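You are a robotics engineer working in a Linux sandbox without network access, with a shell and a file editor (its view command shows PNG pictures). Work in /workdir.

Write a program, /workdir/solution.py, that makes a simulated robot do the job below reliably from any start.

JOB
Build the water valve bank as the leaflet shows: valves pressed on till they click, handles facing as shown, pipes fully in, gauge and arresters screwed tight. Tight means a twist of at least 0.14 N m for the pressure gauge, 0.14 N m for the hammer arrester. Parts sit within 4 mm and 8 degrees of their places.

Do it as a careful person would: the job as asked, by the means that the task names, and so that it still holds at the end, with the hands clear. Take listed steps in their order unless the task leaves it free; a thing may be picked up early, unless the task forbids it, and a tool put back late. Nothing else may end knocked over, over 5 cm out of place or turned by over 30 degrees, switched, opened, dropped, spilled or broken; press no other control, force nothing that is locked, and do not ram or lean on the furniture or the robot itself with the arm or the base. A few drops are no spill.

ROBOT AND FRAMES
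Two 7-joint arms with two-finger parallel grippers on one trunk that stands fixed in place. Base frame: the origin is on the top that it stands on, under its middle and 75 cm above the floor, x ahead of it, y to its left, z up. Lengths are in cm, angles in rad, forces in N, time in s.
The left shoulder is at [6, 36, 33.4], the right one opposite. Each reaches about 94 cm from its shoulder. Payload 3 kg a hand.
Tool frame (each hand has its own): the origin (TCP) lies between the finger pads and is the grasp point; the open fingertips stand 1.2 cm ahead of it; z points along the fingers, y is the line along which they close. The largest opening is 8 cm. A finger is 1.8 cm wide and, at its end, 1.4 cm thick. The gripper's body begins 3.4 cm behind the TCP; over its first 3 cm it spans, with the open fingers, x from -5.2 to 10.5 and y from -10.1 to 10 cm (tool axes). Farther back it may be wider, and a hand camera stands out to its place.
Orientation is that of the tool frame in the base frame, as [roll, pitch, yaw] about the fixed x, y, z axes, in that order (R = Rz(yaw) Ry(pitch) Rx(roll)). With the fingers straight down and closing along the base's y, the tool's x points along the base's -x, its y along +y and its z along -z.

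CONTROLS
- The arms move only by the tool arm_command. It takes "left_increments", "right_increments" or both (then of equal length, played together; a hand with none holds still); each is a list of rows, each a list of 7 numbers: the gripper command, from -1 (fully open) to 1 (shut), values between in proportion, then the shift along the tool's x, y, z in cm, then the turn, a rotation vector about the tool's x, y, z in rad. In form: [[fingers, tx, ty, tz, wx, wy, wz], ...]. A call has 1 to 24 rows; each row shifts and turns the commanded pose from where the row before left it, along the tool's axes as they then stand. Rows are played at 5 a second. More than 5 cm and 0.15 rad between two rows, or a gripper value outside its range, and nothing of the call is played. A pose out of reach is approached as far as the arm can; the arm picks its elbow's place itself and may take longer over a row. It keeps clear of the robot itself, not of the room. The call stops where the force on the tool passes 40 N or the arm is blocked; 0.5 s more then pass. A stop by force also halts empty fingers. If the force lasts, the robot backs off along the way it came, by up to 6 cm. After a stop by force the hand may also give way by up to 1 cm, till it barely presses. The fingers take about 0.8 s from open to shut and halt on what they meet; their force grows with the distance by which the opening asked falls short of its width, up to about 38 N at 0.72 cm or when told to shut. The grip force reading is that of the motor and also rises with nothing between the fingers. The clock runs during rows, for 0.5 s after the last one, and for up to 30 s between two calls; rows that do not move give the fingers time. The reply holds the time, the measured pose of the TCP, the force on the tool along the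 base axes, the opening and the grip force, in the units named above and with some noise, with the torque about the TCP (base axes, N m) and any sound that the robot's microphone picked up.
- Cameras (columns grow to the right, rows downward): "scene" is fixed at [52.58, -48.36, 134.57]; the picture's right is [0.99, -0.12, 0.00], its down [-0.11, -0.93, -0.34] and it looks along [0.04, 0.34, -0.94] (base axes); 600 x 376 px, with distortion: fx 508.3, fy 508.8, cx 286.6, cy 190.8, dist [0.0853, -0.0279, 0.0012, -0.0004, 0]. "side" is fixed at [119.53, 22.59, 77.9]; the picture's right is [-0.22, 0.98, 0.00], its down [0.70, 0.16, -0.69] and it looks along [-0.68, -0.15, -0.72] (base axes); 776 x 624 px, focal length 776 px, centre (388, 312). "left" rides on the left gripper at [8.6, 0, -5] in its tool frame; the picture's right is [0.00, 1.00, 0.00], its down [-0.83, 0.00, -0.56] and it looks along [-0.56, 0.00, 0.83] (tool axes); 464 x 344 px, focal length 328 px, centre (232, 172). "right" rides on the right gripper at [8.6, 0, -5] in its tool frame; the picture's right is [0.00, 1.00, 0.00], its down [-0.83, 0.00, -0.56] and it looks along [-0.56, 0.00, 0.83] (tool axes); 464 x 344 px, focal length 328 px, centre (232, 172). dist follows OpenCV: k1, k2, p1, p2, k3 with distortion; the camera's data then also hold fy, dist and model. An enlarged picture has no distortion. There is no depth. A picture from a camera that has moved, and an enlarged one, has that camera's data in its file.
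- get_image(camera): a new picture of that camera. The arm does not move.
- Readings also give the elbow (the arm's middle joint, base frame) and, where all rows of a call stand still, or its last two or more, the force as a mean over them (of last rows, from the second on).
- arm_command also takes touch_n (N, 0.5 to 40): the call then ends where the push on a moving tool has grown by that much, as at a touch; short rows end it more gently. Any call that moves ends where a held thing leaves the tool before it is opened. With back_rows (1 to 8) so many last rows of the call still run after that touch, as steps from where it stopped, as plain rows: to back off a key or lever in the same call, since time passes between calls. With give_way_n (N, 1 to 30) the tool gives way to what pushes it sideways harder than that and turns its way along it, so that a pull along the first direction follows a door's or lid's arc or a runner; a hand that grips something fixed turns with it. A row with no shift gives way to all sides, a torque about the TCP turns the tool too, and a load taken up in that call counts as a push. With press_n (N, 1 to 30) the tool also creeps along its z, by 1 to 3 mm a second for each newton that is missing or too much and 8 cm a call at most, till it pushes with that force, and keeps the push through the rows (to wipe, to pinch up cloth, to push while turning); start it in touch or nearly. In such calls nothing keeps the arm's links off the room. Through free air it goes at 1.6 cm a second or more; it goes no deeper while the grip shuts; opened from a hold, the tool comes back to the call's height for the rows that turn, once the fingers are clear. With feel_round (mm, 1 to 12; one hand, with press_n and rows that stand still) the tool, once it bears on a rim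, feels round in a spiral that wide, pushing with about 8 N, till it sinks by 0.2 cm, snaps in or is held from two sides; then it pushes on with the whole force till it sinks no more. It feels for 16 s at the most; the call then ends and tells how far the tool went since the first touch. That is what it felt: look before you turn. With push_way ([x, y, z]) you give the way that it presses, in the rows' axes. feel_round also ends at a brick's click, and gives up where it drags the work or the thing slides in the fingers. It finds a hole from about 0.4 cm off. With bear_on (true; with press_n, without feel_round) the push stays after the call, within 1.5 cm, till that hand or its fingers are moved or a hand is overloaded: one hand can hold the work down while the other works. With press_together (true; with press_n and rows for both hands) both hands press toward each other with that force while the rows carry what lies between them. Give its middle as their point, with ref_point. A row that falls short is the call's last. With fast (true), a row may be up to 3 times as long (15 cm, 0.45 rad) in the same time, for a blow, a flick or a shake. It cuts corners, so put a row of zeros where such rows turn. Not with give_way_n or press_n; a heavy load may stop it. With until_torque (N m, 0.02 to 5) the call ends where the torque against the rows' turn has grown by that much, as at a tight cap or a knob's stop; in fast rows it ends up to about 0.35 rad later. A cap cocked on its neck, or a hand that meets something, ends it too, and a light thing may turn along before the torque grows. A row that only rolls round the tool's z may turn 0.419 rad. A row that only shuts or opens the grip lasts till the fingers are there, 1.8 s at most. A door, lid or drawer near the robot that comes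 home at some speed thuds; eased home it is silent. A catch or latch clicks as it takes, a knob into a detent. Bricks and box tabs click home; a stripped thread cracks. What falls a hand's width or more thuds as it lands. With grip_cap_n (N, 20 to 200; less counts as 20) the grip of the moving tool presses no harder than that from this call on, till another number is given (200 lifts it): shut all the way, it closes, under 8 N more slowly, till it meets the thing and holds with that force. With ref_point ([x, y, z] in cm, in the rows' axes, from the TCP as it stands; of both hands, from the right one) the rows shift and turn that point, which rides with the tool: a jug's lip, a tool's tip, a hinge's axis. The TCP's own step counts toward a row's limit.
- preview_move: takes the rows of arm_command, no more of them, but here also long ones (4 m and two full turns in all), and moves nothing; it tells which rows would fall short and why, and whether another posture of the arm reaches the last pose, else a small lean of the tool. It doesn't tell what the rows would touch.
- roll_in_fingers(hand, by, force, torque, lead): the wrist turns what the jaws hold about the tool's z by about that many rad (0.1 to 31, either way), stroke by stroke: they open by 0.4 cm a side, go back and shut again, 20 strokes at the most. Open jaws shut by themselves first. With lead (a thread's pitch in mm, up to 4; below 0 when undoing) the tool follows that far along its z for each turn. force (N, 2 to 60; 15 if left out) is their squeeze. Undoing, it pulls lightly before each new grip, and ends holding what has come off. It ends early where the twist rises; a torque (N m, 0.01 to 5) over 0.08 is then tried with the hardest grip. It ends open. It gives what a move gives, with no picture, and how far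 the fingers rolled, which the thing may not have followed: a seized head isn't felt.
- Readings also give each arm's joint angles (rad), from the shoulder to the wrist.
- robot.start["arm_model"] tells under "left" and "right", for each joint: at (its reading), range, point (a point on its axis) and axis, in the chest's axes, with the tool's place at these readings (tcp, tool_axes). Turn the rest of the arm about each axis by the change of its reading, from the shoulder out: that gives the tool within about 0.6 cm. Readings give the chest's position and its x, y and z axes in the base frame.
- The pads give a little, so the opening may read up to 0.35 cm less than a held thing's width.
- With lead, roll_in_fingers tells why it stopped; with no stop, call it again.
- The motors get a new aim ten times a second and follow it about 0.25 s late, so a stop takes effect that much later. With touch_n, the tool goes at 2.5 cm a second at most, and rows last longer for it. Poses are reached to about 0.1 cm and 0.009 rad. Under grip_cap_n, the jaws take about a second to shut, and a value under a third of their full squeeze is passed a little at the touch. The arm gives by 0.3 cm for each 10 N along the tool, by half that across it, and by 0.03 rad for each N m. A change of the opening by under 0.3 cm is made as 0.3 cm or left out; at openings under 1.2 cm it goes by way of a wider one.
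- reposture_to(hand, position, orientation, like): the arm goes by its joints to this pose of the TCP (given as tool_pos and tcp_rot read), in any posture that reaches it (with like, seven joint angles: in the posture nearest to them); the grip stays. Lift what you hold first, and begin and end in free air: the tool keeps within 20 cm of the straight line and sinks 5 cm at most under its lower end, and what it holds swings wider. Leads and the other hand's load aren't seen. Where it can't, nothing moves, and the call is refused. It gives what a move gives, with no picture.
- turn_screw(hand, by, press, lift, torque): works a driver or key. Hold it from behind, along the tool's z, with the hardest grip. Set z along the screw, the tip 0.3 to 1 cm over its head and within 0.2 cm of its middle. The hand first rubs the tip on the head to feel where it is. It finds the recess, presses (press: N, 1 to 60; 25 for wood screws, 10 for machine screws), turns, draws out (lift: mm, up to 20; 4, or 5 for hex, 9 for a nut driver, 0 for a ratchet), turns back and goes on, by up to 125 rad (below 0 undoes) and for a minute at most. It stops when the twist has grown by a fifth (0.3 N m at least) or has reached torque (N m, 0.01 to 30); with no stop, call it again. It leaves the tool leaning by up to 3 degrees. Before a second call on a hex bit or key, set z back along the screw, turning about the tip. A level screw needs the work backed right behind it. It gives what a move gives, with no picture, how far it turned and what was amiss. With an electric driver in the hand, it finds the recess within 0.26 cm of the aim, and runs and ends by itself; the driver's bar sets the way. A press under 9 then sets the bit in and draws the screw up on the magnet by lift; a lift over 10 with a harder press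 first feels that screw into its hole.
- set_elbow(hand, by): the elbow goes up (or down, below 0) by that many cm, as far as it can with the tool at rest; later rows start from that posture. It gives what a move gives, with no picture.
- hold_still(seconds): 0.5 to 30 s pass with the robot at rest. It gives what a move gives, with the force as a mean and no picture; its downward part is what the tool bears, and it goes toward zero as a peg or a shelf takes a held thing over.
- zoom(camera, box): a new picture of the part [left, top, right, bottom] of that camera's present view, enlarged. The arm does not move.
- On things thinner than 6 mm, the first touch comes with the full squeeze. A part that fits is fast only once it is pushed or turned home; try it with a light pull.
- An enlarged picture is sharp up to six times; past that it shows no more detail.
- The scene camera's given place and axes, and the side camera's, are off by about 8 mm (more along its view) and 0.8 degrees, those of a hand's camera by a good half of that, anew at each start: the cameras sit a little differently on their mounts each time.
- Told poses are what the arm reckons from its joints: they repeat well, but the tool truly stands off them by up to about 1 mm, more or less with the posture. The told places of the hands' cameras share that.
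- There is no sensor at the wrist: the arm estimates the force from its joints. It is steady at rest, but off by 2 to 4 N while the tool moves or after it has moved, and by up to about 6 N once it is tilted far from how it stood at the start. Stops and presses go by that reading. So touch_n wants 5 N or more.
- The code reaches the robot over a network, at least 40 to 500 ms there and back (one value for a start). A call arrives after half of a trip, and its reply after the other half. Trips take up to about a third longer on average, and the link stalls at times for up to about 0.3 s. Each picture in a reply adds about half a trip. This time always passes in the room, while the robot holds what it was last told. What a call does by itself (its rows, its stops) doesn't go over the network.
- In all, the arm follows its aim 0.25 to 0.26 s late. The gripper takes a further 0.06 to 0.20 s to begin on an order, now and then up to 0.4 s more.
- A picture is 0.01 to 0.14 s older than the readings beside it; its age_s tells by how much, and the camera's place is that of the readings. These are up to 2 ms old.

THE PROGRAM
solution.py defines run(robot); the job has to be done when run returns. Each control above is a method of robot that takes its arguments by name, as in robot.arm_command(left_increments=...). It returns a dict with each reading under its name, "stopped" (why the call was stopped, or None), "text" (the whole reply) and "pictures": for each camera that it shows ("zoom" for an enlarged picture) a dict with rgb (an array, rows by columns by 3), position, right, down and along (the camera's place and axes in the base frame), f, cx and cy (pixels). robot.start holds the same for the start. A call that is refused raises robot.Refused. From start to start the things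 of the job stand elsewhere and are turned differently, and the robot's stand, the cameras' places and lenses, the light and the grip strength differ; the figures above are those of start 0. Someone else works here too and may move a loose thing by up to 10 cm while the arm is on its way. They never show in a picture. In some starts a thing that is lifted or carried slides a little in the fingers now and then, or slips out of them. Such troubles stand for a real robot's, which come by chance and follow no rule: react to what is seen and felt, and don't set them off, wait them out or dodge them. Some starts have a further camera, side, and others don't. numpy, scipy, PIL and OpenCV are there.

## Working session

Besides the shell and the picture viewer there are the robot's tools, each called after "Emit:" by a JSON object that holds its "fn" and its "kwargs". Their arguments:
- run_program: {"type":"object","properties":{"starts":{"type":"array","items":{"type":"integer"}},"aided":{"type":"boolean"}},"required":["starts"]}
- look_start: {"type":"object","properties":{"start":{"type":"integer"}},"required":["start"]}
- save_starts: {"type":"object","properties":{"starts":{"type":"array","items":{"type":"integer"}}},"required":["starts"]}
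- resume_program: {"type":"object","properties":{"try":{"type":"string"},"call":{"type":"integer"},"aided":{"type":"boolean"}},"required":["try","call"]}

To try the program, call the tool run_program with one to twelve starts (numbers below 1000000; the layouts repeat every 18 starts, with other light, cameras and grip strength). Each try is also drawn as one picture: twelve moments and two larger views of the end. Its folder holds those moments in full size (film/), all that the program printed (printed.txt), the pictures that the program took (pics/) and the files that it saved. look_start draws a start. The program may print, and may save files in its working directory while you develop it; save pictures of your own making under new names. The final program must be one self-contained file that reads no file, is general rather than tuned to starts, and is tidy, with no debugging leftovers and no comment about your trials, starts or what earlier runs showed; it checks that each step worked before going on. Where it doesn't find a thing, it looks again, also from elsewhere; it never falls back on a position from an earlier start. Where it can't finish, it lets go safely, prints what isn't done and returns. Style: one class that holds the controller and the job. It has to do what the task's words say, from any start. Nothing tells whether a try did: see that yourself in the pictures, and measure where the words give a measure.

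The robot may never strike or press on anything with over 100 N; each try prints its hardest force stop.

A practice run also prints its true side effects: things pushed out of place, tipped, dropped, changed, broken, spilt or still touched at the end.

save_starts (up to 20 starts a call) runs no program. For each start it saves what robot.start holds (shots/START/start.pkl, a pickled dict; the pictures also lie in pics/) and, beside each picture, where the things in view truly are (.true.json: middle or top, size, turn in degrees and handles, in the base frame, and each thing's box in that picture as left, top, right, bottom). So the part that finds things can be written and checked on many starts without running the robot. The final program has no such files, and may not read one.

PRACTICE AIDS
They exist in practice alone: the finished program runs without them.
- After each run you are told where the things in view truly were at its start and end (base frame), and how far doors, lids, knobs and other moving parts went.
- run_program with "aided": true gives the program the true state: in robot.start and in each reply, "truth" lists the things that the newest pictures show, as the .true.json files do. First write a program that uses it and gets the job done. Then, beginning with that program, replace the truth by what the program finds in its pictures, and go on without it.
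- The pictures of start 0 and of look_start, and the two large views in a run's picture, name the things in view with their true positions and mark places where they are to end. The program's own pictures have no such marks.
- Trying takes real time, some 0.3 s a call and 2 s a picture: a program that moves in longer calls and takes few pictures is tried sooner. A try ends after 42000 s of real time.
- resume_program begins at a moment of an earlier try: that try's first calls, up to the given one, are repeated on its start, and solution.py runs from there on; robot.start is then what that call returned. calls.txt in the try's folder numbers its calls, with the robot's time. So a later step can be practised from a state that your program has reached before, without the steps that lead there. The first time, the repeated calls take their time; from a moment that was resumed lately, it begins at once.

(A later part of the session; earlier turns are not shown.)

```bash
cd /workdir && ls && wc -l src/*.py && cat src/70_handling.py
```

```text
dev
ev.sh
mk.sh
ov.sh
pics
pl.sh
rs.sh
runs
shots
solution.py
src
src_bak_015
src_bak_021
src_bak_024
src_bak_029
src_bak_031
start0
tmp
tr.sh
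    17 src/00_head.py
   185 src/10_geometry.py
   179 src/20_models.py
   278 src/30_vision.py
   281 src/35_search.py
   132 src/40_arm.py
   214 src/50_control.py
   253 src/60_looking.py
   239 src/70_handling.py
   237 src/80_joining.py
  2015 total

    # ------------------------------------------------------------ choosing how to hold a part

    def placing(self, hand, grip, kind, place):
        """The best tool pose that puts a part so held at the place, with its cost; or None."""
        things, options = self.things(), []
        for spin in [0] if kind.handle else around(12):
            tool = place @ turned(spin * Z) @ inverse(grip)
            room = hand_room([tool, raised(tool, 3)], 2 * kind.girth + 1.2, things, 1.2)
            if room > 0.3 and (posture := self.posture_for(hand, [raised(tool, 12), raised(tool, 5), tool], things)):
                options.append((posture[1] + 1.2 - room, tool))
        return min(options, key=lambda option: option[0], default=None)

    def grasp_options(self, parts, uses, things, limit):
        """Free ways to take the parts from above, roughly cheapest first, with the least cost still to come."""
        options = []
        for thing in parts:
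            holds = [grasp for grasp in thing.kind.grasps if grasp.use in uses]
            squares, _, own_uses, costs = map(np.array, zip(*holds))
            for flip, (skew, penalty) in itertools.product(thing.kind.flips, SKEWS):
                tools = thing.pose @ flip @ squares @ skew
                totals = costs + penalty + 2.5 * np.arccos(np.clip(-tools[:, 2, 2], -1, 1))
                fitting = (tools[:, 2, 2] < -0.55) & (totals < limit) & ((own_uses != MOUNT) | (not penalty))
                options += [(totals[k], thing, flip, holds[k], skew, tools[k]) for k in np.flatnonzero(fitting)]
        options.sort(key=lambda option: option[0])
        for first in range(0, len(options), 100):
            batch = options[first:first + 100]
            tools, widths = np.array([option[5] for option in batch]), np.array([option[3].width for option in batch])
            plays = [(widths + play, grasp_rooms(tools, widths + play, things), penalty) for play, penalty in ((1.6, 0), (0.9, 0.6))]
            for k, (cost, thing, flip, grasp, skew, tool) in enumerate(batch):
                extra, opening = min((penalty + 2 * max(0.5 - rooms[k], 0) if rooms[k] > 0.12 else math.inf, openings[k])
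                                     for openings, rooms, penalty in plays)
                if extra < math.inf and hand_room([flip @ grasp.pose], grasp.width + 0.4, [body(thing.shape)], 0.1) > 0.03:
                    yield cost, SimpleNamespace(cost=cost + extra, part=thing, flip=flip, grasp=grasp, skew=skew,
                                                tool=tool, opening=opening)

    def plan_pick(self, parts, seat=None, uses=(MOUNT, PASS, SHIFT), limit=20.0, foreseen=()):
        """The cheapest free and reachable way to take one of the parts, for that seat or just away; or None."""
        things, best, reaches, placings = self.things() + list(foreseen), None, {}, {}
        for least, plan in self.grasp_options(parts, uses, things, limit):
            if least + 0.15 > limit:
                break
            for hand in HANDS:
                way = [backed(plan.tool, 16), backed(plan.tool, 7), plan.tool]
                region = hand, id(plan.part), (5 * plan.tool[:3, ::2][:, :2]).round().astype(int).tobytes()
                if plan.cost + reaches.get(region, 0) + 0.15 > limit:
                    continue
                posture = self.posture_for(hand, way, things)
                reaches[region] = posture[1] if posture else math.inf
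                total = plan.cost + reaches[region]
                for snag in self.snags:
                    distance, angle = gap(plan.tool, snag.tool)
                    total += 0.8 * (distance < 1.5 and angle < 0.3) + 0.4 * (distance < 4 and snag.hand == hand) * (1 + (angle < 0.8))
                if posture and seat and seat.kind is plan.part.kind and plan.grasp.use == MOUNT:
                    key = hand, seat.kind.handle and id(plan.grasp)
                    if key not in placings:
                        placings[key] = self.placing(hand, inverse(plan.grasp.pose), seat.kind, self.bank.pose @ seat.pose)
                    total += 0.3 * placings[key][0] if placings[key] else math.inf
                if total < limit:
                    limit, best = total, SimpleNamespace(**{**vars(plan), "hand": hand, "cost": total})
        return best

    def prospect(self, thing, **options):
        """The way to take a part from where it is once all valves are on the manifold, or None."""
        seat = next((seat for seat in self.undone() if seat.kind is thing.kind), None)
        valves = [body(seat.kind.shape, self.bank.pose @ seat.pose) for seat in self.undone() if seat.kind.handle]
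        return self.plan_pick([thing], seat, foreseen=valves + [thing], **options)

    def plan_put_down(self, hand):
        """A free spot for the held part, upright if the hold allows, else as it lay: the tool's pose and the part there.

        Spots from which it is easily taken on to its seat come first.
        """
        hold, things = self.held[hand], self.things()
        kind, above_board = hold.part.kind, without(things, self.table, self.board)
        rest = kind.rests[0].pose if hold.grip[2, 2] < -0.7 else frame(axes=hold.lay[:3, :3])
        rest = frame(-apply(rest, kind.middle) * (1, 1, 0) - apply(rest, corners_of(kind.shape))[:, 2].min() * Z) @ rest
        places = np.array([self.board.pose @ frame((*spot, BOARD_TOP), rot(spin * Z)) @ rest
                           for spot, spin in itertools.product(FREE_SPOTS, around(8))])
        tools = places @ inverse(hold.grip)
        rooms = np.minimum(distances(apply(places, kind.skin.points[::2]), above_board, 2).min(1),
                           hand_rooms(tools, hold.width + 1.2, above_board, 2))
        reaches = np.linalg.norm(tools[:, None, :2, 3] - [arm.points[0, :2] for arm in self.arms.values()], axis=2)
        costs = 0.02 * np.abs(reaches - 52).sum(1) + 0.02 * np.linalg.norm(places[:, :3, 3] - hold.part.pose[:3, 3], axis=1) - rooms
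        easy, others = [], []
        for k in sorted(np.flatnonzero(rooms > 0.5), key=costs.__getitem__):
            way = [raised(tools[k], 13), raised(tools[k], 6), tools[k]]
            if len(easy) < 3 and hand_room(way, hold.width, above_board, 1) > 0.5 and (posture := self.posture_for(hand, way, things)):
                thing = body(kind.shape, places[k], kind=kind, match=1.0)
                later = posture[1] < 1.5 and self.prospect(thing, uses=(MOUNT, PASS), limit=4.4)
                (easy if later else others).append((costs[k] + 2 * posture[1] + (later.cost if later else 0), tools[k], thing))
        if not easy + others:
            raise RuntimeError(f"there is no free spot for the {kind.name}")
        return min(easy or others, key=lambda plan: plan[0])[1:]

    def plan_meeting(self, giver, seat):
        """Where the other hand can take the part over by its top; the hands lean toward each other."""
        taker, hold, things, options = OTHER[giver], self.held[giver], self.things(), []
        kind = hold.part.kind
        giving = hand_bodies(np.eye(4), hold.width) + hand_bodies(np.eye(4), hold.width + 1.6)
        mounting = [grasp for grasp in kind.grasps if grasp.use == MOUNT]
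        for flip, grasp in itertools.product(kind.flips, mounting):
            relative = hold.grip @ flip @ grasp.pose
            room = hand_room([backed(relative, distance) for distance in (0, 3, 7)], grasp.width + 1.4, giving, 1.0)
            if room > 0.15:
                options.append((grasp.cost - room, flip, grasp, relative))
        toward = math.atan2(*(self.arms[taker].points[0] - self.arms[giver].points[0])[1::-1])
        best = None
        for cost, flip, grasp, relative in sorted(options, key=lambda option: option[0])[:10]:
            if best and cost + 0.6 > best.cost:
                break
            placing = self.placing(taker, inverse(grasp.pose), kind, self.bank.pose @ seat.pose)
            meeting = frame(relative[:3, 3] / 2, axes_from(Z + relative[:3, 2] - 0.05 * X, Z - relative[:3, 2]))
            for (spot, height), swing, roll in itertools.product(MEETING_SPOTS, (0, -0.4, 0.4), (0, -0.4, 0.4)):
                total = cost + 0.3 * placing[0] + 0.05 * height + 0.2 * abs(roll) if placing else math.inf
                if total + 0.6 > (best.cost if best else 1e9):
                    continue
                axes = axes_from(-Z, heading(toward + swing)) @ rot(roll * X)
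                offer = frame(apply(self.board.pose, spot) + (12 + height) * Z, axes) @ inverse(meeting)
                take = offer @ relative
                if hand_room([offer, take], 6, things, 3) < 2.2:
                    continue
                first = self.posture_for(giver, [offer, backed(offer, 12)], things)
                if first:
                    arm = self.arm_bodies(giver, first[0], hold.width)
                    second = self.posture_for(taker, [backed(take, 18), backed(take, 7), take], things + arm)
                    if second and total + first[1] + second[1] < (best.cost if best else math.inf):
                        best = SimpleNamespace(cost=total + first[1] + second[1], offer=offer, flip=flip, grasp=grasp)
        return best

    # ------------------------------------------------------------ taking, passing and putting down

    def shut_on(self, hand, thing, grasp):
        self.fingers[hand] = 1.0
        self.stay(hand, 1, grip_cap_n=200)
        if abs(self.width(hand) - grasp.width) > 0.55:
            self.open_to(hand, min(grasp.width + 1.6, 8))
            raise RuntimeError(f"the {hand} hand missed the {thing.kind.name}")
        met, closing = inverse(thing.pose) @ self.tool(hand), grasp.pose[:3, 1]
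        centred = met[:3, 3] + closing * (closing @ (grasp.pose[:3, 3] - met[:3, 3]))
        grip = inverse(frame(centred, np.roll(axes_from(closing, met[:3, 2]), -1, axis=1)))
        self.held[hand] = SimpleNamespace(part=thing, grip=grip, taken=grip, width=self.width(hand), lay=thing.pose)

    def let_go(self, hand, play=1.2):
        self.open_to(hand, min(self.held.pop(hand).width + play, 8))

    def approach(self, plan):
        self.park(OTHER[plan.hand])
        self.travel(plan.hand, backed(plan.tool, 16), backed(plan.tool, 7), plan.tool)
        self.open_to(plan.hand, plan.opening)

    def pick(self, plan):
        """Closes in on a part, looking twice on the way; returns False if things are not as planned."""
        hand, thing = plan.hand, plan.part
        self.snags.append(plan)
        self.approach(plan)
        for distance in (7, 2.5):
            view = self.look(hand)
            present = self.glance(view, thing)
            if present and distance == 7 and thing.kind.handle and not upright(thing):
                if wrong_way_up(thing, self.enlarge(hand, view, middle_of(thing), 7.5), self.scenery(thing)):
                    thing.pose = thing.pose @ end_over_end(thing.kind.length)
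            tool = thing.pose @ plan.flip @ plan.grasp.pose @ plan.skew
            shift, turn = gap(tool, plan.tool)
            room = grasp_rooms(tool[None], np.array([plan.opening]), self.things())[0]
            if not present or shift > 1.5 or turn > 0.3 or room < -0.03:
                self.slide(hand, backed(plan.tool, 16))
                return False
            self.move(hand, backed(tool, distance), **({"touch_n": 10} if distance < 7 else {}))
        self.move(hand, tool, 0.5, touch_n=10)
        thing.pose = thing.pose @ plan.flip
        self.shut_on(hand, thing, plan.grasp)
        self.snags.pop()
        self.loose = without(self.loose, thing)
        self.move(hand, raised(self.tool(hand), 3), 1.0)
        self.slide(hand, raised(self.tool(hand), 10))
        self.check_hold(hand)
        return True

    def hand_over(self, giver, meeting):
        taker, hold = OTHER[giver], self.held[giver]
        self.travel(giver, meeting.offer, backed(meeting.offer, 12))
        self.check_hold(giver)
        take = hold.part.pose @ meeting.flip @ meeting.grasp.pose
        self.open_to(taker, meeting.grasp.width + 1.4)
        self.travel(taker, backed(take, 18), backed(take, 7), take)
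        self.move(taker, backed(take, 6))
        self.check_hold(giver)
        thing = body(hold.part.shape, hold.part.pose @ meeting.flip, kind=hold.part.kind)
        free = part_freedom(thing, 0.12, 0.01, None, thing.kind.middle)
        fit(thing, [self.look(taker)], self.scenery(), [free], (0.5, 0.25, 0.12))
        take = thing.pose @ meeting.grasp.pose
        if hand_room([take], self.width(taker), hand_bodies(self.tool(giver), hold.width), 1) < 0:
            raise RuntimeError(f"the {thing.kind.name} has slid too far to be passed on")
        self.move(taker, backed(take, 2.5), 1.5)
        self.move(taker, take, 0.5, touch_n=10)
        self.shut_on(taker, thing, meeting.grasp)
        self.let_go(giver, 1.6)
        self.move(giver, backed(self.tool(giver), 12), 2.0)
        self.check_hold(taker)
        self.park(giver)

    def put_down(self, hand):
        tool, thing = self.plan_put_down(hand)
        self.travel(hand, raised(tool, 13), tool)
        self.move(hand, raised(tool, 2), touch_n=10)
        self.slide(hand, raised(tool, -1.0), 0.2, touch_n=6)
        self.let_go(hand)
        self.loose.append(thing)
        self.withdraw(hand)

    def withdraw(self, hand):
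        self.slide(hand, backed(self.tool(hand), 4), 1.5)
        self.slide(hand, raised(self.tool(hand), 9))

    def fetch(self, seat):
        """Ends with a hand holding a part for the seat by its top, along its axis; returns that hand.

        Parts that the valves still to come would hem in are taken first, or else moved away.
        """
        for _ in range(8):
            ports = [apply(self.bank.pose, other.pose[:3, 3]) for other in self.undone() if other.kind.handle]
            hemmed_in = [thing for thing in self.loose if seat.kind.handle
                         and any(np.linalg.norm(middle_of(thing) - port) < 13 for port in ports) and not self.prospect(thing)]
            wanted = [thing for thing in self.loose if thing.kind is seat.kind]
            in_the_way = [other for other in without(self.loose, *wanted)
                          if any(np.linalg.norm(middle_of(other) - middle_of(thing)) < 8 for thing in wanted)]
            plan = self.plan_pick(hemmed_in, seat) or self.plan_pick(wanted, seat) or self.plan_pick(in_the_way)
            if plan is None:
                break
            if not self.pick(plan):
                continue
            if plan.part.kind is seat.kind and plan.grasp.use == MOUNT:
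                return plan.hand
            if plan.part.kind is seat.kind and plan.grasp.use == PASS and (meeting := self.plan_meeting(plan.hand, seat)):
                self.hand_over(plan.hand, meeting)
                return OTHER[plan.hand]
            self.put_down(plan.hand)
        raise RuntimeError(f"no {seat.kind.name} could be taken")
```

```bash
cd /workdir && cat src/80_joining.py
```

```text
    # ------------------------------------------------------------ joining

    def aim(self, hand, seat):
        """Looks at the held part and its seat; returns the tool pose that would seat it."""
        hold = self.held[hand]
        place = self.seat_in(self.check_hold(hand), seat, hold.part)
        if not seat.kind.handle:
            place[:3, :3] = axes_from(Z, hold.part.pose[:3, 0])
        return place @ inverse(hold.grip)

    def push(self, hand, force, goal=None, **options):
        """Presses straight down for a while, easing sideways over the goal if one is given; returns how far the hand sank."""
        before = self.tool(hand)
        rows = [] if goal is None else rows_between(before, raised(goal, before[2, 3] - goal[2, 3]), self.fingers[hand], 0.05)
        self.play(hand, rows + [[self.fingers[hand]] + [0.0] * 6] * 8, press_n=force, push_way=(-before[2, :3]).tolist(), **options)
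        return before[2, 3] - self.tool(hand)[2, 3]

    def set_on(self, hand, seat):
        """Brings the held part down till it has entered its mate, and counts it as mounted."""
        kind, place, thing = seat.kind, self.bank.pose @ seat.pose, self.held[hand].part
        thing.clicked = False
        placing = self.placing(hand, self.held[hand].grip, kind, place)
        if placing is None:
            raise RuntimeError(f"the {kind.name} cannot be seated the way it is held")
        top = max([11.0] + [other.pose[2, 3] + other.kind.length for other in self.mounted])
        self.travel(hand, raised(placing[1], top + 3 - place[2, 3]), raised(placing[1], 5), placing[1])
        goal = self.aim(hand, seat)
        self.move(hand, raised(goal, self.tool(hand)[2, 3] - goal[2, 3]))
        self.move(hand, raised(goal, kind.entry + 3), touch_n=10)

        def entered(goal):
            return self.tool(hand)[2, 3] - goal[2, 3] < min(kind.entry - 0.35, 1.2)

        for attempt, aside in enumerate((0, 0, 0.25, -0.25, 0.5, -0.5)):
            for height in (1.2, 0.4):
                goal = self.aim(hand, seat) @ frame(aside * X)
                self.move(hand, raised(goal, kind.entry + height), 1.0, touch_n=10)
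            self.slide(hand, goal, 0.25, touch_n=6)
            feeling = {"feel_round": 2} if attempt and not entered(goal) else {}
            self.push(hand, 8 if kind.threaded else 28 if attempt else 24, **feeling)
            if entered(goal) and entered(self.aim(hand, seat)):
                thing.seat, thing.place, thing.right, thing.doubts = seat, seat.pose, False, 0
                self.mounted.append(thing)
                return
            self.push(hand, 4)
            self.move(hand, raised(self.tool(hand), 1.5), 0.5)
        raise RuntimeError(f"the {kind.name} did not go onto its mate")

    def draw_off(self, hand):
        """Pulls lightly at a held part that is mounted; returns whether it came off."""
        thing = self.held[hand].part
        clear = raised(self.tool(hand), thing.kind.entry + 1)
        if all(self.slide(hand, clear, 0.5, touch_n=10) for _ in range(2)):
            return False
        self.mounted = without(self.mounted, thing)
        self.slide(hand, raised(clear, 9))
        self.check_hold(hand)
        return True

    def wrong_end_on(self, hand):
        """Presses the held valve on till it clicks, setting it straight as the arm gives.

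        One that goes all the way down without a click, and then comes off again, was on by the wrong end.
        """
        valve = self.held[hand].part
        for attempt in range(5):
            if valve.clicked:
                break
            goal = self.aim(hand, valve.seat)
            if attempt > 1 and self.tool(hand)[2, 3] - goal[2, 3] < 0.18:
                self.push(hand, 5)
                valve.clicked = not self.draw_off(hand)
                return not valve.clicked
            self.push(hand, 30, goal)
        return False

    def turn_over(self, hand, seat):
        """Passes a valve that is held by its foot to the other hand, and returns that hand."""
        hold = self.held[hand]
        flip = end_over_end(seat.kind.length)
        hold.part.pose, hold.grip, hold.taken, hold.lay = hold.part.pose @ flip, hold.grip @ flip, hold.taken @ flip, hold.part.pose @ flip
        if (meeting := self.plan_meeting(hand, seat)) is None:
            raise RuntimeError(f"the {seat.kind.name} cannot be turned over the way it is held")
        self.hand_over(hand, meeting)
        return OTHER[hand]

    def press_home(self, hand, seat):
        """Presses the part till it sinks no more, squares its handle and lets go; returns whether it is firm."""
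        firm = any(self.push(hand, 30) < 0.03 for _ in range(6))
        self.push(hand, 5)
        for _ in range(3 if seat.kind.handle else 0):
            tool, goal = self.tool(hand), self.aim(hand, seat)
            spin = rotvec(goal[:3, :3] @ tool[:3, :3].T)[2]
            if abs(spin) < 0.03:
                break
            axis = frame(self.held[hand].part.pose[:3, 3])
            self.slide(hand, axis @ turned(spin * Z) @ inverse(axis) @ tool)
        firm = firm and (self.held[hand].part.clicked or not seat.kind.handle)
        self.let_go(hand)
        return firm

    def screw_tight(self, hand, seat):
        """Runs the part down its thread, then twists on till the fingers slip; returns whether it is tight."""
        width, tool = self.held[hand].width, self.tool(hand)
        centre = self.held[hand].part.pose[:2, 3]
        self.let_go(hand)
        self.slide(hand, frame((*centre, tool[2, 3]), axes_from(-Z, tool[:3, 0])))
        for _ in range(6):
            text = self.call("roll_in_fingers", hand=hand, by=6.28, force=15, torque=0.2, lead=2.0)["text"]
            if "rose" in text or "nothing" in text:
                break
        self.fingers[hand] = 1.0
        self.stay(hand, 1, grip_cap_n=20 if width > 4 else 200)
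        self.play(hand, [[1.0, 0, 0, 0, 0, 0, 0.05]] * 9)
        twist = self.stay(hand, 3)[hand + "_wrist_torque"][2]
        self.open_to(hand, width + 1.2)
        return twist - self.stay(hand, 3)[hand + "_wrist_torque"][2] > 1.4 * TIGHT

    def secure(self, hand):
        """Fastens a held part that has entered its mate, lets go and looks whether it is right."""
        thing = self.held[hand].part
        fast = self.screw_tight(hand, thing.seat) if thing.kind.threaded else self.press_home(hand, thing.seat)
        self.move(hand, backed(self.tool(hand), 6), 2.0)
        height, spin = self.check_seat(self.aligned([self.look(hand)], thing), thing)
        thing.right = fast and height < 0.3 and spin < 0.07
        self.slide(hand, raised(self.tool(hand), 7))

    def grip_again(self, thing):
        """Takes a mounted part by its top once more, after pulling any pipes in the way; returns the hand."""
        while (plan := self.plan_pick([thing], uses=[MOUNT])) is None:
            pipes = [other for other in self.mounted if other.seat.pose[2, 3] > thing.seat.pose[2, 3]
                     and gap(other.pose, thing.pose)[0] < 13]
            if not pipes:
                raise RuntimeError(f"the {thing.seat.name} cannot be gripped again")
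            self.pull_out(min(pipes, key=lambda pipe: gap(pipe.pose, thing.pose)[0]))
        hand = plan.hand
        self.approach(plan)
        self.move(hand, backed(plan.tool, 7), touch_n=10)
        self.check_seat(self.aligned([self.look(hand)], thing), thing)
        tool = thing.pose @ plan.grasp.pose
        self.move(hand, backed(tool, 3), touch_n=10)
        self.move(hand, tool, 0.5, touch_n=10)
        self.shut_on(hand, thing, plan.grasp)
        return hand

    def pull_out(self, pipe):
        hand = self.grip_again(pipe)
        pipe.right = False
        if not self.draw_off(hand):
            raise RuntimeError(f"the {pipe.seat.name} does not come out again")
        self.put_down(hand)

    # ------------------------------------------------------------ the job

    def recover(self):
        """Puts down whatever is still held and gets both hands clear."""
        for hand in HANDS:
            if hand in self.held and (not self.holds(hand) or len(self.held) > 1 or not without([self.held[hand].part], *self.mounted)):
                self.let_go(hand)
        for hand in sorted(HANDS, key=lambda hand: hand in self.held):
            if gap(self.tool(hand), PARKING[hand])[0] > 2:
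                self.withdraw(hand)
            if hand in self.held:
                self.put_down(hand)
            self.park(hand)

    def retire(self):
        """Leaves the hands empty and clear, whatever has gone wrong before."""
        for _ in range(3):
            try:
                return self.recover()
            except RuntimeError as trouble:
                print(f"Clearing the hands: {trouble}")
        for hand in list(self.held):
            self.slide(hand, raised(self.tool(hand), -30), 0.5, touch_n=6)
            self.let_go(hand)
            self.withdraw(hand)

    def undone(self):
        return without(STEPS, *(thing.seat for thing in self.mounted if thing.right))

    def mount(self, seat):
        """Gets a part onto the seat and fast, or fastens again the one that is there."""
        thing = next((thing for thing in self.mounted if thing.seat is seat), None)
        if thing is None:
            hand = self.fetch(seat)
            self.set_on(hand, seat)
        else:
            hand = self.grip_again(thing)
        for _ in range(3):
            if not (seat.kind.handle and self.wrong_end_on(hand)):
                return self.secure(hand)
            hand = self.turn_over(hand, seat)
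            self.set_on(hand, seat)
        raise RuntimeError(f"the {seat.kind.name} does not click either way up")

    def build(self):
        """Works through the leaflet, mending what goes wrong on the way."""
        tries, troubled = Counter(), False
        while self.undone():
            seat = self.undone()[0]
            tries[seat.name] += 1
            if tries[seat.name] > 8:
                raise RuntimeError(f"the {seat.name} could not be mounted")
            try:
                if troubled:
                    self.recover()
                    self.survey([seat.kind])
                    troubled = False
                self.mount(seat)
                if not seat.kind.threaded and not any(other.kind is seat.kind for other in self.undone()):
                    self.inspect()
            except RuntimeError as trouble:
                print(f"{seat.name}: {trouble}")
                troubled = True

    def begin(self):
        for hand in HANDS:
            self.slide(hand, raised(self.tool(hand), 8))
            self.park(hand)
        self.find_bank()
        self.calibrate()
        self.survey(KINDS)

    def work(self):
        try:
            self.begin()
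            self.build()
        except RuntimeError as trouble:
            print(f"Stopped: {trouble}")
        self.retire()
        print("Not done: " + ", ".join(seat.name for seat in self.undone()) if self.undone() else "The valve bank is built.")


def run(robot):
    ValveBankJob(robot).work()
```

```bash
cd /workdir && cat src/50_control.py src/60_looking.py
```

```text
# ---------------------------------------------------------------- the controller and the job

SEED_SPREAD = np.random.default_rng(0).normal(size=(32, 7)) * (1.0, 0.3, 0.4, 0.4, 0.8, 0.5, 1.6)
PARKING = {hand: frame((36, side * 66, 40), axes_from(-Z, heading(-side * 2.2))) for hand, side in zip(HANDS, (1, -1))}

# A station: the x and y looked at, the distance, the side that the camera is on, and the tool's lean.
CALIBRATION_STATIONS = [(0, 0, 27, -QUARTER, 0), (-9, 0, 25, math.pi, 0.35), (8, 0, 27, QUARTER, 0),
                        (9, 0, 22, -2.4, 0), (-6, 0, 22, -0.8, 0), (0, 0, 30, 2.4, 0)]
SURVEY_STATIONS = [
    {"right": [(-24, 5, 37, -QUARTER, 0), (-10, 8, 35, -2.4, 0)],
     "left": [(28, 2, 33, math.pi, 0), (28, 1, 33, 1.9, 0), (-31, -2, 35, 0, 0), (-28, 4, 35, 2.4, 0.25)]},
    {"right": [(-33, 2, 30, -0.8, 0), (-10, 12, 30, -QUARTER, 0.2), (-8, -9, 32, -QUARTER, 0)],
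     "left": [(34, 8, 30, 2.6, 0), (5, 0, 36, math.pi, 0.3), (-33, -7, 28, -0.8, 0.25), (-31, 12, 28, 0, 0.25)]},
    {"right": [(-15, -8, 34, math.pi, 0.2), (5, -5, 34, -2.2, 0.2)],
     "left": [(40, 15, 36, math.pi, 0), (10, 12, 32, -QUARTER, 0.2), (25, -5, 32, 2.6, 0.2), (-42, 2, 34, 0, 0)]}]
INSPECTION_STATIONS = [(-2, 2, 39, side, 0) for side in (-2.4, -QUARTER, -0.7)]
# Where hands may meet: a spot above the board and an extra height. Where a part may be put down.
MEETING_SPOTS = [((x, y, 0), height) for height in (0, 4, 9) for x, y in ((-24, 2), (-17, -1), (-30, 0))]
MEETING_SPOTS += [((-8, y, 0), 15) for y in (0, -8)]
FREE_SPOTS = list(itertools.product(np.arange(-35.9, 37, 3.4), (-2.7, 5.2, 9, 12, 14.5)))


class ValveBankJob:
    """Steps that fail raise RuntimeError; `build` catches it, makes things safe and tries again."""

    def __init__(self, robot):
        self.robot = robot
        self.reading = dict(robot.start)
        chest = frame(robot.start["chest position"], np.array(robot.start["chest axes"]).T)
        self.arms = {hand: arm_chain(robot.start["arm_model"][hand], chest) for hand in HANDS}
        self.fingers = {hand: -1.0 for hand in HANDS}
        self.held = {}
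        self.mounts = {camera: body([], gain=np.ones(3, np.float32), aligned=False) for camera in robot.start["pictures"]}
        self.first_pictures = robot.start["pictures"]
        self.fixed_cameras = [camera for camera in self.first_pictures if camera not in HANDS]
        self.table, self.stand = body(TABLE), body([MAST] + [arm.pedestal for arm in self.arms.values()])
        self.bank, self.board, self.rack, self.leaflet = body([]), body([]), body([]), body([])
        self.unseen, self.grounds = body(UNSEEN_TABLE), (self.board, self.bank)
        self.loose, self.mounted = [], []
        self.parked = {hand: [] for hand in HANDS}  # each arm's links as they stand while it waits
        self.snags = []  # plans to take a part that came to nothing

    # ------------------------------------------------------------ readings and moves

    def call(self, control, **arguments):
        try:
            reply = getattr(self.robot, control)(**arguments)
        except self.robot.Refused as refusal:
            raise RuntimeError(f"{control} was refused ({refusal})") from None
        self.reading.update(reply)
        sounds = " ".join(line for line in reply["text"].splitlines() if line.startswith("heard"))
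        for hand, hold in self.held.items():
            hold.part.pose = self.tool(hand) @ hold.grip
            if "snap" in sounds or "click" in sounds:
                hold.part.clicked = True
        return reply

    def tool(self, hand):
        axes = Rotation.from_euler("xyz", self.reading[hand + "_tcp_rot"]).as_matrix()
        return frame(self.reading[hand + "_tool_pos"], axes)

    def joints(self, hand):
        return np.array(self.reading[hand + "_joint angles"])

    def width(self, hand):
        return self.reading[hand + "_width"]

    def play(self, hand, rows, **options):
        for first in range(0, len(rows), 24):
            reply = self.call("arm_command", **{hand + "_increments": rows[first:first + 24]}, **options)
            if reply["stopped"]:
                break
        return reply

    def stay(self, hand, count, **options):
        return self.play(hand, [[self.fingers[hand]] + [0.0] * 6] * count, **options)

    def open_to(self, hand, width):
        self.fingers[hand] = 1 - width / 4
        self.stay(hand, 1)

    def slide(self, hand, goal, stride=3.0, **options):
        """A straight move that may end early; returns why it did."""
        return self.play(hand, rows_between(self.tool(hand), goal, self.fingers[hand], stride), **options)["stopped"]

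    def move(self, hand, goal, stride=3.0, **options):
        """A straight move that has to arrive; a second go takes up what the arm had given under a load."""
        for _ in range(2):
            stopped = self.slide(hand, goal, stride, **options)
            distance, angle = gap(self.tool(hand), goal)
            if stopped or distance < 0.25 or np.linalg.norm(self.reading[hand + "_force"]) > 8:
                break
        if "leant on" in self.reading["text"]:
            raise RuntimeError(f"the {hand} arm has met something")
        if distance > 0.6 or angle > 0.05:
            raise RuntimeError(f"the {hand} hand did not arrive ({stopped or 'it fell short'})")

    # ------------------------------------------------------------ planning clear of things

    def link_bodies(self, hand, posture):
        motions = link_motions(self.arms[hand], posture)[0]
        return [body(shape, motions[k]) for k, shape in self.arms[hand].links.items()]

    def arm_bodies(self, hand, posture, width):
        return self.link_bodies(hand, posture) + hand_bodies(tool_poses(self.arms[hand], posture)[0], width)

    def things(self, *left_out):
        return [self.table, self.stand, self.rack, self.unseen] + self.scenery(*left_out)

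    def scenery(self, *left_out):
        return without([self.bank, self.board, self.leaflet] + self.loose + self.mounted, *left_out)

    def obstacles(self, hand):
        other = OTHER[hand]
        load = [self.held[other].part] if other in self.held else []
        return self.things() + self.arm_bodies(other, self.joints(other), self.width(other)) + load

    def link_points(self, hand, postures):
        arm = self.arms[hand]
        motions = link_motions(arm, postures)
        return np.vstack([apply(motions[:, k], points).reshape(-1, 3) for k, points in arm.skins.items()])

    def posture_for(self, hand, poses, obstacles):
        """The easiest posture at the first pose from which straight moves lead through the others.

        Returns it with its cost, or None. Passing close to the leaflet costs extra, as its place is less sure.
        """
        arm, obstacles, options = self.arms[hand], obstacles + self.parked[OTHER[hand]], []
        found = reaching(arm, poses[-1], np.vstack([self.joints(hand), (arm.low + arm.high) / 2 + SEED_SPREAD]), 0.6)
        costs = strain(arm, found).sum(1) + 0.03 * np.abs(found - self.joints(hand)).max(1)
        for k in sorted(np.unique(costs.round(1), return_index=True)[1], key=costs.__getitem__):
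            chain = [found[k:k + 1]]
            for pose in poses[-2::-1]:
                chain.append(reaching(arm, pose, chain[-1]) if len(chain[-1]) else chain[-1])
            if costs[k] < 2 and len(chain[-1]) and clearance(points := self.link_points(hand, np.vstack(chain)), obstacles, 2) > 1.5:
                closeness = 4.5 - clearance(points, [self.leaflet], 4.5)
                options.append((chain[-1][0], strain(arm, np.vstack(chain)).sum(1).max() + 1.5 * closeness))
                if not closeness:
                    break
        return min(options, key=lambda option: option[1], default=None)

    def route(self, hand, end):
        """Postures from the present one to `end`, with free joint moves between them.

        Where it can, the way leads high enough to clear even parts that stand where none are known.
        """
        arm, start, obstacles = self.arms[hand], self.joints(hand), self.obstacles(hand)
        cushion = [body(UNSEEN_PARTS, self.board.pose)] if self.board.shape else []
        carried = [PALM_POINTS, finger_points(self.width(hand))[::3]]
        if hand in self.held:
            carried.append(apply(self.held[hand].grip, self.held[hand].part.kind.skin.points[::3]))
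        carried, known = np.vstack(carried), {}

        def room(a, b):
            key = (a.tobytes(), b.tobytes())
            if key not in known:
                steps = np.linspace(a, b, 1 + math.ceil(np.abs(b - a) @ (20, 20, 12, 14, 6, 6, 4)))
                points = np.vstack([self.link_points(hand, steps), *apply(tool_poses(arm, steps), carried)])
                known[key] = clearance(points, obstacles, 2.5), clearance(points, cushion, 1.0)
            return known[key]

        def lifted(posture):
            pose = tool_poses(arm, posture)[0]
            inward = unit((arm.points[0] - pose[:3, 3]) * (1, 1, 0)) * (np.linalg.norm(pose[:2, 3] - arm.points[0, :2]) > 65)
            return [posture] + [above for height in (7, 15, 25)
                                for above in reaching(arm, frame(height * (Z + 0.3 * inward)) @ pose, posture)]

        def length(way):
            return sum(1 + np.abs(b - a).max() for a, b in zip(way, way[1:]) if a is not b)

        routes = sorted(([start, a, b, end] for a, b in itertools.product(lifted(start), lifted(end))), key=length)
        middles = np.clip((start + end) / 2 + 0.4 * SEED_SPREAD - (0, 0.3, 0, 0, 0, 0, 0), arm.low + 0.15, arm.high - 0.15)
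        routes += [[start, a, middle, b, end] for middle in middles for _, a, b, _ in routes[len(routes) // 2::4]]
        wanted = min(room(start, start)[0], room(end, end)[0]) - 0.4
        for (cushioned, needed), way in itertools.product(((True, wanted), (False, wanted), (False, wanted / 3)), routes):
            legs = list(zip(way, way[1:]))
            if (not cushioned or all(room(*leg)[1] > 0.5 for leg in legs[1:-1])) and all(room(*leg)[0] > needed for leg in legs):
                return [start] + [b for a, b in legs if a is not b]
        raise RuntimeError(f"no free way for the {hand} arm")

    def swing(self, hand, start, end, pose=None):
        """A move by the joints, split where it would curve too far; rows stand in if it is refused."""
        poses = tool_poses(self.arms[hand], np.linspace(start, end, 9))
        path = poses[:, :3, 3]
        curve = np.linalg.norm(path - np.linspace(path[0], path[-1], 9), axis=1).max()
        if curve > 14 or path[:, 2].min() < min(path[0, 2], path[-1, 2]) - 3:
            self.swing(hand, start, (start + end) / 2)
            self.swing(hand, (start + end) / 2, end, pose)
            return
        pose = poses[-1] if pose is None else pose
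        try:
            stopped = self.call("reposture_to", hand=hand, position=pose[:3, 3].tolist(), like=end.tolist(),
                                orientation=Rotation.from_matrix(pose[:3, :3]).as_euler("xyz").tolist())["stopped"]
        except RuntimeError:
            chain = [self.tool(hand), *poses[1:-1], pose]
            rows = [row for a, b in zip(chain, chain[1:]) for row in rows_between(a, b, self.fingers[hand], 4.0)]
            stopped = self.play(hand, rows)["stopped"]
        if stopped or gap(self.tool(hand), pose)[0] > 1.5:
            raise RuntimeError(f"the {hand} arm did not get through ({stopped or 'out of reach'})")

    def travel(self, hand, *poses):
        """Goes through free air to the first pose, in a posture that also suits the others."""
        plan = self.posture_for(hand, poses, self.obstacles(hand))
        if plan is None:
            raise RuntimeError(f"the {hand} arm cannot reach there")
        way = self.route(hand, plan[0])
        for start, end in zip(way, way[1:]):
            self.swing(hand, start, end, poses[0] if end is way[-1] else None)

    def park(self, hand):
        if gap(self.tool(hand), PARKING[hand])[0] > 2:
            self.travel(hand, PARKING[hand])
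            self.parked[hand] = self.link_bodies(hand, self.joints(hand))


    # ------------------------------------------------------------ looking

    def look(self, camera, box=None):
        if camera in HANDS and box is None:
            picture = self.call("get_image", camera=camera)["pictures"][camera]
        else:
            height, width = self.first_pictures[camera]["rgb"].shape[:2]
            picture = self.call("zoom", camera=camera, box=box or [0, 0, width, height])["pictures"]["zoom"]
        screens = [self.stand, self.rack]
        for hand in HANDS:
            screens += hand_bodies(self.tool(hand), self.width(hand), hand != camera)
            screens += self.link_bodies(hand, self.joints(hand)) if hand != camera else []
        return view_of(picture, self.mounts[camera], screens)

    def enlarge(self, camera, whole, target, height):
        """A new view of that many cm around a target in the camera's whole view."""
        half = whole.size / 2 * min(height * scale_at(whole, target) / whole.size[1], 1)
        centre = np.clip(project(whole, target), half, whole.size - half)
        return self.look(camera, np.clip([centre - half, centre + half], 0, whole.size).ravel().tolist())

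    def tile(self, camera, x):
        """An enlarged view from a fixed camera of the board around that x."""
        whole = view_of(self.first_pictures[camera], self.mounts[camera])
        return self.enlarge(camera, whole, apply(self.board.pose, (x, 3, 3)), 48)

    def peer(self, hand, station):
        """A view from a station, which is given in the board's frame; None if the hand cannot get there."""
        x, y, distance, side, lean = station
        pose = self.board.pose @ looking_at((x, y, 3), distance, side, lean)
        if hand_room([pose], self.width(hand), self.obstacles(hand), 3) < 2:
            return None
        try:
            self.travel(hand, pose)
        except RuntimeError:
            return None
        return self.look(hand)

    def put_board(self, pose):
        """At the start the manifold lies in the middle of the board, and so tells where that is."""
        for thing in (self.bank, self.board, self.rack, self.unseen):
            thing.pose = pose

    def find_bank(self):
        def views():
            yield from (self.look(camera) for camera in self.fixed_cameras)
            for hand, side in zip(HANDS, (1, -1)):
                self.travel(hand, looking_at((55, side * 10, 0), 55, math.pi, 0))
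                yield self.look(hand)
                self.park(hand)

        pose = next((pose for view in views() if (pose := manifold_in(view)) is not None), None)
        if pose is None:
            raise RuntimeError("the manifold was not found")
        self.bank.shape, self.board.shape, self.rack.shape = MANIFOLD.shape, BOARD, RACK
        self.unseen.shape = UNSEEN_PARTS
        self.put_board(pose)

    def align_fixed_cameras(self):
        """Corrects their places by the bank, and finds the leaflet with them."""
        sightings = []
        for camera in self.fixed_cameras:
            mount = self.mounts[camera]
            mount.pose = np.eye(4)
            mount.aligned = fit(self.bank, [self.tile(camera, 0)], [], [freedom(mount, 0.9, 0.015)],
                                (4, 3, 2, 1, 0.5, 0.25)) > 0.6
            if mount.aligned:
                mount.gain = mount.gain * balance([self.look(camera)], self.board, [self.bank])
            else:
                mount.pose = np.eye(4)
            sightings.append(leaflet_in(self.look(camera), self.board))
        clarity, pose = max(sightings, key=lambda sighting: sighting[0])
        self.leaflet.shape, self.leaflet.pose = (LEAFLET, pose) if clarity > 0.07 else (BEHIND_BOARD, self.board.pose)

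    def calibrate(self):
        """Finds where each hand's camera truly sits, and with them where the bank is."""
        views = []
        for hand in ("right", "left"):
            self.align_fixed_cameras()
            own = []
            for station in CALIBRATION_STATIONS:
                if len(own) < 4 and (view := self.peer(hand, station)):
                    if not views + own and (pose := manifold_in(view)) is not None:
                        self.put_board(pose)
                    own.append(view)
            self.park(hand)
            views += own
            free = [level_freedom(self.bank)] + [freedom(self.mounts[name], (0.4, 0.4, 0.9), 0.01) for name in HANDS]
            fit(self.bank, views, [], free, (1.5, 1.0, 0.6))
            free += [freedom(view.station, 0.05, 0.001) for view in views]
            if len(own) < 2 or fit(self.bank, views, [], free, (0.4, 0.2, 0.12)) < 0.6:
                raise RuntimeError(f"the {hand} hand's camera could not be calibrated")
            self.put_board(self.bank.pose)
            self.mounts[hand].gain = balance(own, self.board, [self.bank])
        self.align_fixed_cameras()

    def needed(self, kind):
        """How many parts of the kind should be lying about."""
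        taken = self.mounted + [hold.part for hold in self.held.values()]
        return sum(seat.kind is kind for seat in STEPS) - sum(thing.kind is kind for thing in taken)

    def missing(self):
        sure = [thing.kind for thing in self.loose if thing.match > (0.6 if upright(thing) else 0.7)]
        return [kind for kind in KINDS if sum(other is kind for other in sure) < self.needed(kind)]

    def search(self, views):
        """Checks the known loose parts against the views, and seeks the missing ones in them."""
        for thing in list(self.loose):
            others = self.scenery(thing)
            if any(in_sight(view, thing, others) > 0.8 for view in views):
                trial = confirmed(thing, views, self.grounds, others)
                self.loose = without(self.loose, thing) + [trial] * int(trial.match > 0.55)
        for usual in (True, True, False):
            for thing in new_parts(views, self.missing(), usual, self.grounds, self.scenery()):
                if any(thing.kind is kind for kind in self.missing()):
                    self.loose.append(thing)

    def survey(self, kinds):
        """Looks the board over, from further stations as long as any part of these kinds is missing."""
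        self.unseen.shape = UNSEEN_PARTS
        for hand in HANDS:
            self.park(hand)
        cameras = [camera for camera in self.fixed_cameras if self.mounts[camera].aligned]
        for camera in cameras:
            if self.follow_bank(self.tile(camera, 0)) is not None:
                break
        for stations in SURVEY_STATIONS:
            views = [self.tile(camera, x) for camera in cameras for x in (-30, -8, 29)]
            for hand, own in stations.items():
                views = [view for station in own if (view := self.peer(hand, station))] + views
                self.park(hand)
            self.search(views)
            if len(without(kinds, *self.missing())) == len(kinds):
                break
        self.unseen.shape = []

    def glance(self, view, target):
        """Brings what a hand's view shows up to date; returns whether the target is still there."""
        for thing in list(self.loose):
            others, trial = self.scenery(thing), copy_of(thing)
            if thing is target or (in_sight(view, thing, others) > 0.8
                                   and settle(copy_of(thing), [view], self.grounds, others, (0.3, 0.15)) < 0.6):
                trial.match = settle(trial, [view], self.grounds, others)
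                shifted = gap(trial.pose, thing.pose)[0] > 0.7
                if trial.match < (0.5 if thing is target and (shifted or not upright(thing)) else 0.35):
                    self.loose = without(self.loose, thing)
                elif thing is target or shifted:
                    bed(trial, [view], self.grounds, others)
                    thing.pose = trial.pose
        kinds = [kind for kind in KINDS if self.needed(kind)]
        self.loose += [thing for thing in new_parts([view], kinds, True, self.grounds, self.scenery()) if thing.match > 0.68]
        return any(thing is target for thing in self.loose)

    def holds(self, hand):
        return abs(self.width(hand) - self.held[hand].width) < 0.55

    def check_hold(self, hand):
        """Measures how the part sits in the fingers: as it was taken, unless the view shows that it slid."""
        hold, view, tool = self.held[hand], self.look(hand), self.tool(hand)
        pads = tool[:3, ::2]
        downward = frame(axes=np.roll(axes_from(tool[:3, 1], -pads @ pads[2] + 0.01 * tool[:3, 2]), -1, axis=1))
        others = self.scenery(hold.part)

        def trial(drop, shift, slack, spans):
            thing = body(hold.part.shape, frame(drop * downward[:3, 2]) @ tool @ hold.taken, kind=hold.part.kind)
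            turn = slack * (0.006 + 0.01 * Y + 0.03 * thing.kind.handle * np.abs(thing.pose[:3, 2] @ downward[:3, :3]))
            thing.match = fit(thing, [view], others, [part_freedom(thing, shift, turn, downward, inverse(hold.taken)[:3, 3])], spans)
            thing.merit = thing.match + pinned(thing, view, others, downward[:3, 2])
            return thing

        best = steady = trial(0, (0.1, 0.1, 0.1), 1, (0.3, 0.15, 0.1))
        for drop in (0, 0.8, 1.6, 2.4):
            if best.merit < 1.8:
                slid = trial(drop, (0.13, 0.1, 2.5), 1 + hold.part.kind.handle, (0.8, 0.4, 0.2, 0.12, 0.1))
                best = slid if slid.merit > max(best.merit, steady.merit + 0.2) else best
        if not self.holds(hand) or best.match < 0.4:
            raise RuntimeError(f"the {hold.part.kind.name} is not in the {hand} hand as it should be")
        hold.part.pose, hold.grip = best.pose, inverse(tool) @ best.pose
        if best is not steady:
            hold.taken = hold.grip
        return view

    def follow_bank(self, view, *left_out):
        """The manifold lies loose, so it is found anew; returns its pose as this very view shows it, or None."""
        shape = sum((moved(thing.shape, thing.place) for thing in without(self.mounted, *left_out)), self.bank.shape)
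        in_the_way = self.loose + list(left_out)

        def trial(pose, slack, spans):
            built = body(shape, pose)
            free = freedom(built, (slack, slack, 0.12), (0.002, 0.002, slack / 25))
            built.match = fit(built, [view], in_the_way, [free], spans)
            return built

        best = trial(self.bank.pose, 0.2, (0.4, 0.2, 0.12))
        if best.match < 0.8:
            far = trial(self.bank.pose, 1.5, (1.5, 1.0, 0.6, 0.3, 0.2, 0.12))
            best = far if far.match > best.match + 0.04 else best
        if best.match < 0.5 and (pose := manifold_in(view)) is not None:
            best = max(best, trial(pose, 1.0, (0.6, 0.3, 0.2, 0.12)), key=lambda built: built.match)
        if best.match < 0.45:
            return None
        self.bank.pose = frame(best.pose[:3, 3] * (1, 1, 0), axes_from(Z, best.pose[:3, 0]))
        for thing in without(self.mounted, *(hold.part for hold in self.held.values())):
            thing.pose = self.bank.pose @ thing.place
        return best.pose

    def seat_in(self, view, seat, thing):
        """The seat's pose as this very view shows it, which takes out the errors of arm and camera."""
        pose = self.follow_bank(view, thing)
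        if pose is None:
            raise RuntimeError("the manifold is not where it was")
        return frame(apply(pose, seat.pose[:3, 3]), (self.bank.pose @ seat.pose)[:3, :3])

    def aligned(self, views, *left_out):
        """Those of the views that show the manifold, corrected so that they agree on where it is."""
        seen = [(view, pose) for view in views if (pose := self.follow_bank(view, *left_out)) is not None]
        if not seen:
            raise RuntimeError("the manifold is not where it was")
        for view, pose in seen:
            view.station.pose = inverse(camera_pose(view)) @ self.bank.pose @ inverse(pose) @ camera_pose(view)
        return [view for view, _ in seen]

    def check_seat(self, views, thing):
        """Measures how far a mounted part stands above its place, and how far it is turned from it."""
        def trial(spin):
            other = body(thing.shape, self.bank.pose @ thing.place @ turned(spin * Z), kind=thing.kind)
            free = part_freedom(other, (0.05, 0.05, 1.0), (0.005, 0.005, 0.3), None, (0, 0, 0))
            other.match = fit(other, views, self.scenery(thing), [free], (1.5, 0.8, 0.4, 0.2, 0.12))
            return other

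        best = trial(0)
        if thing.kind.handle and best.match < 0.75:
            spun = max(map(trial, around(8)[1:]), key=lambda other: other.match)
            best = spun if spun.match > best.match + 0.1 else best
        if best.match < 0.45:
            self.mounted = without(self.mounted, thing)
            raise RuntimeError(f"the {thing.seat.name} did not stay on its seat")
        offset = inverse(self.bank.pose @ thing.seat.pose) @ best.pose
        height, spin = offset[2, 3], rotvec(offset)[2]
        thing.place = raised(thing.seat.pose, height * (height > 0.3)) @ turned(spin * Z)
        thing.pose = self.bank.pose @ thing.place
        return height, abs(spin)

    def inspect(self):
        """Looks the mounted parts over; one that has moved on its seat since is due again."""
        self.park("left")
        views = self.aligned([view for station in INSPECTION_STATIONS if (view := self.peer("right", station))])
        for thing in self.mounted:
            clear = [view for view in views if in_sight(view, thing, self.scenery(thing)) > 0.6]
            if len(clear) > 1 and thing.right and thing.doubts < 4:
                height, spin = self.check_seat(clear, thing)
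                if height > (0.4 if thing.kind.handle else 1.4) or spin > 0.105:
                    thing.right, thing.doubts = False, thing.doubts + 1
```

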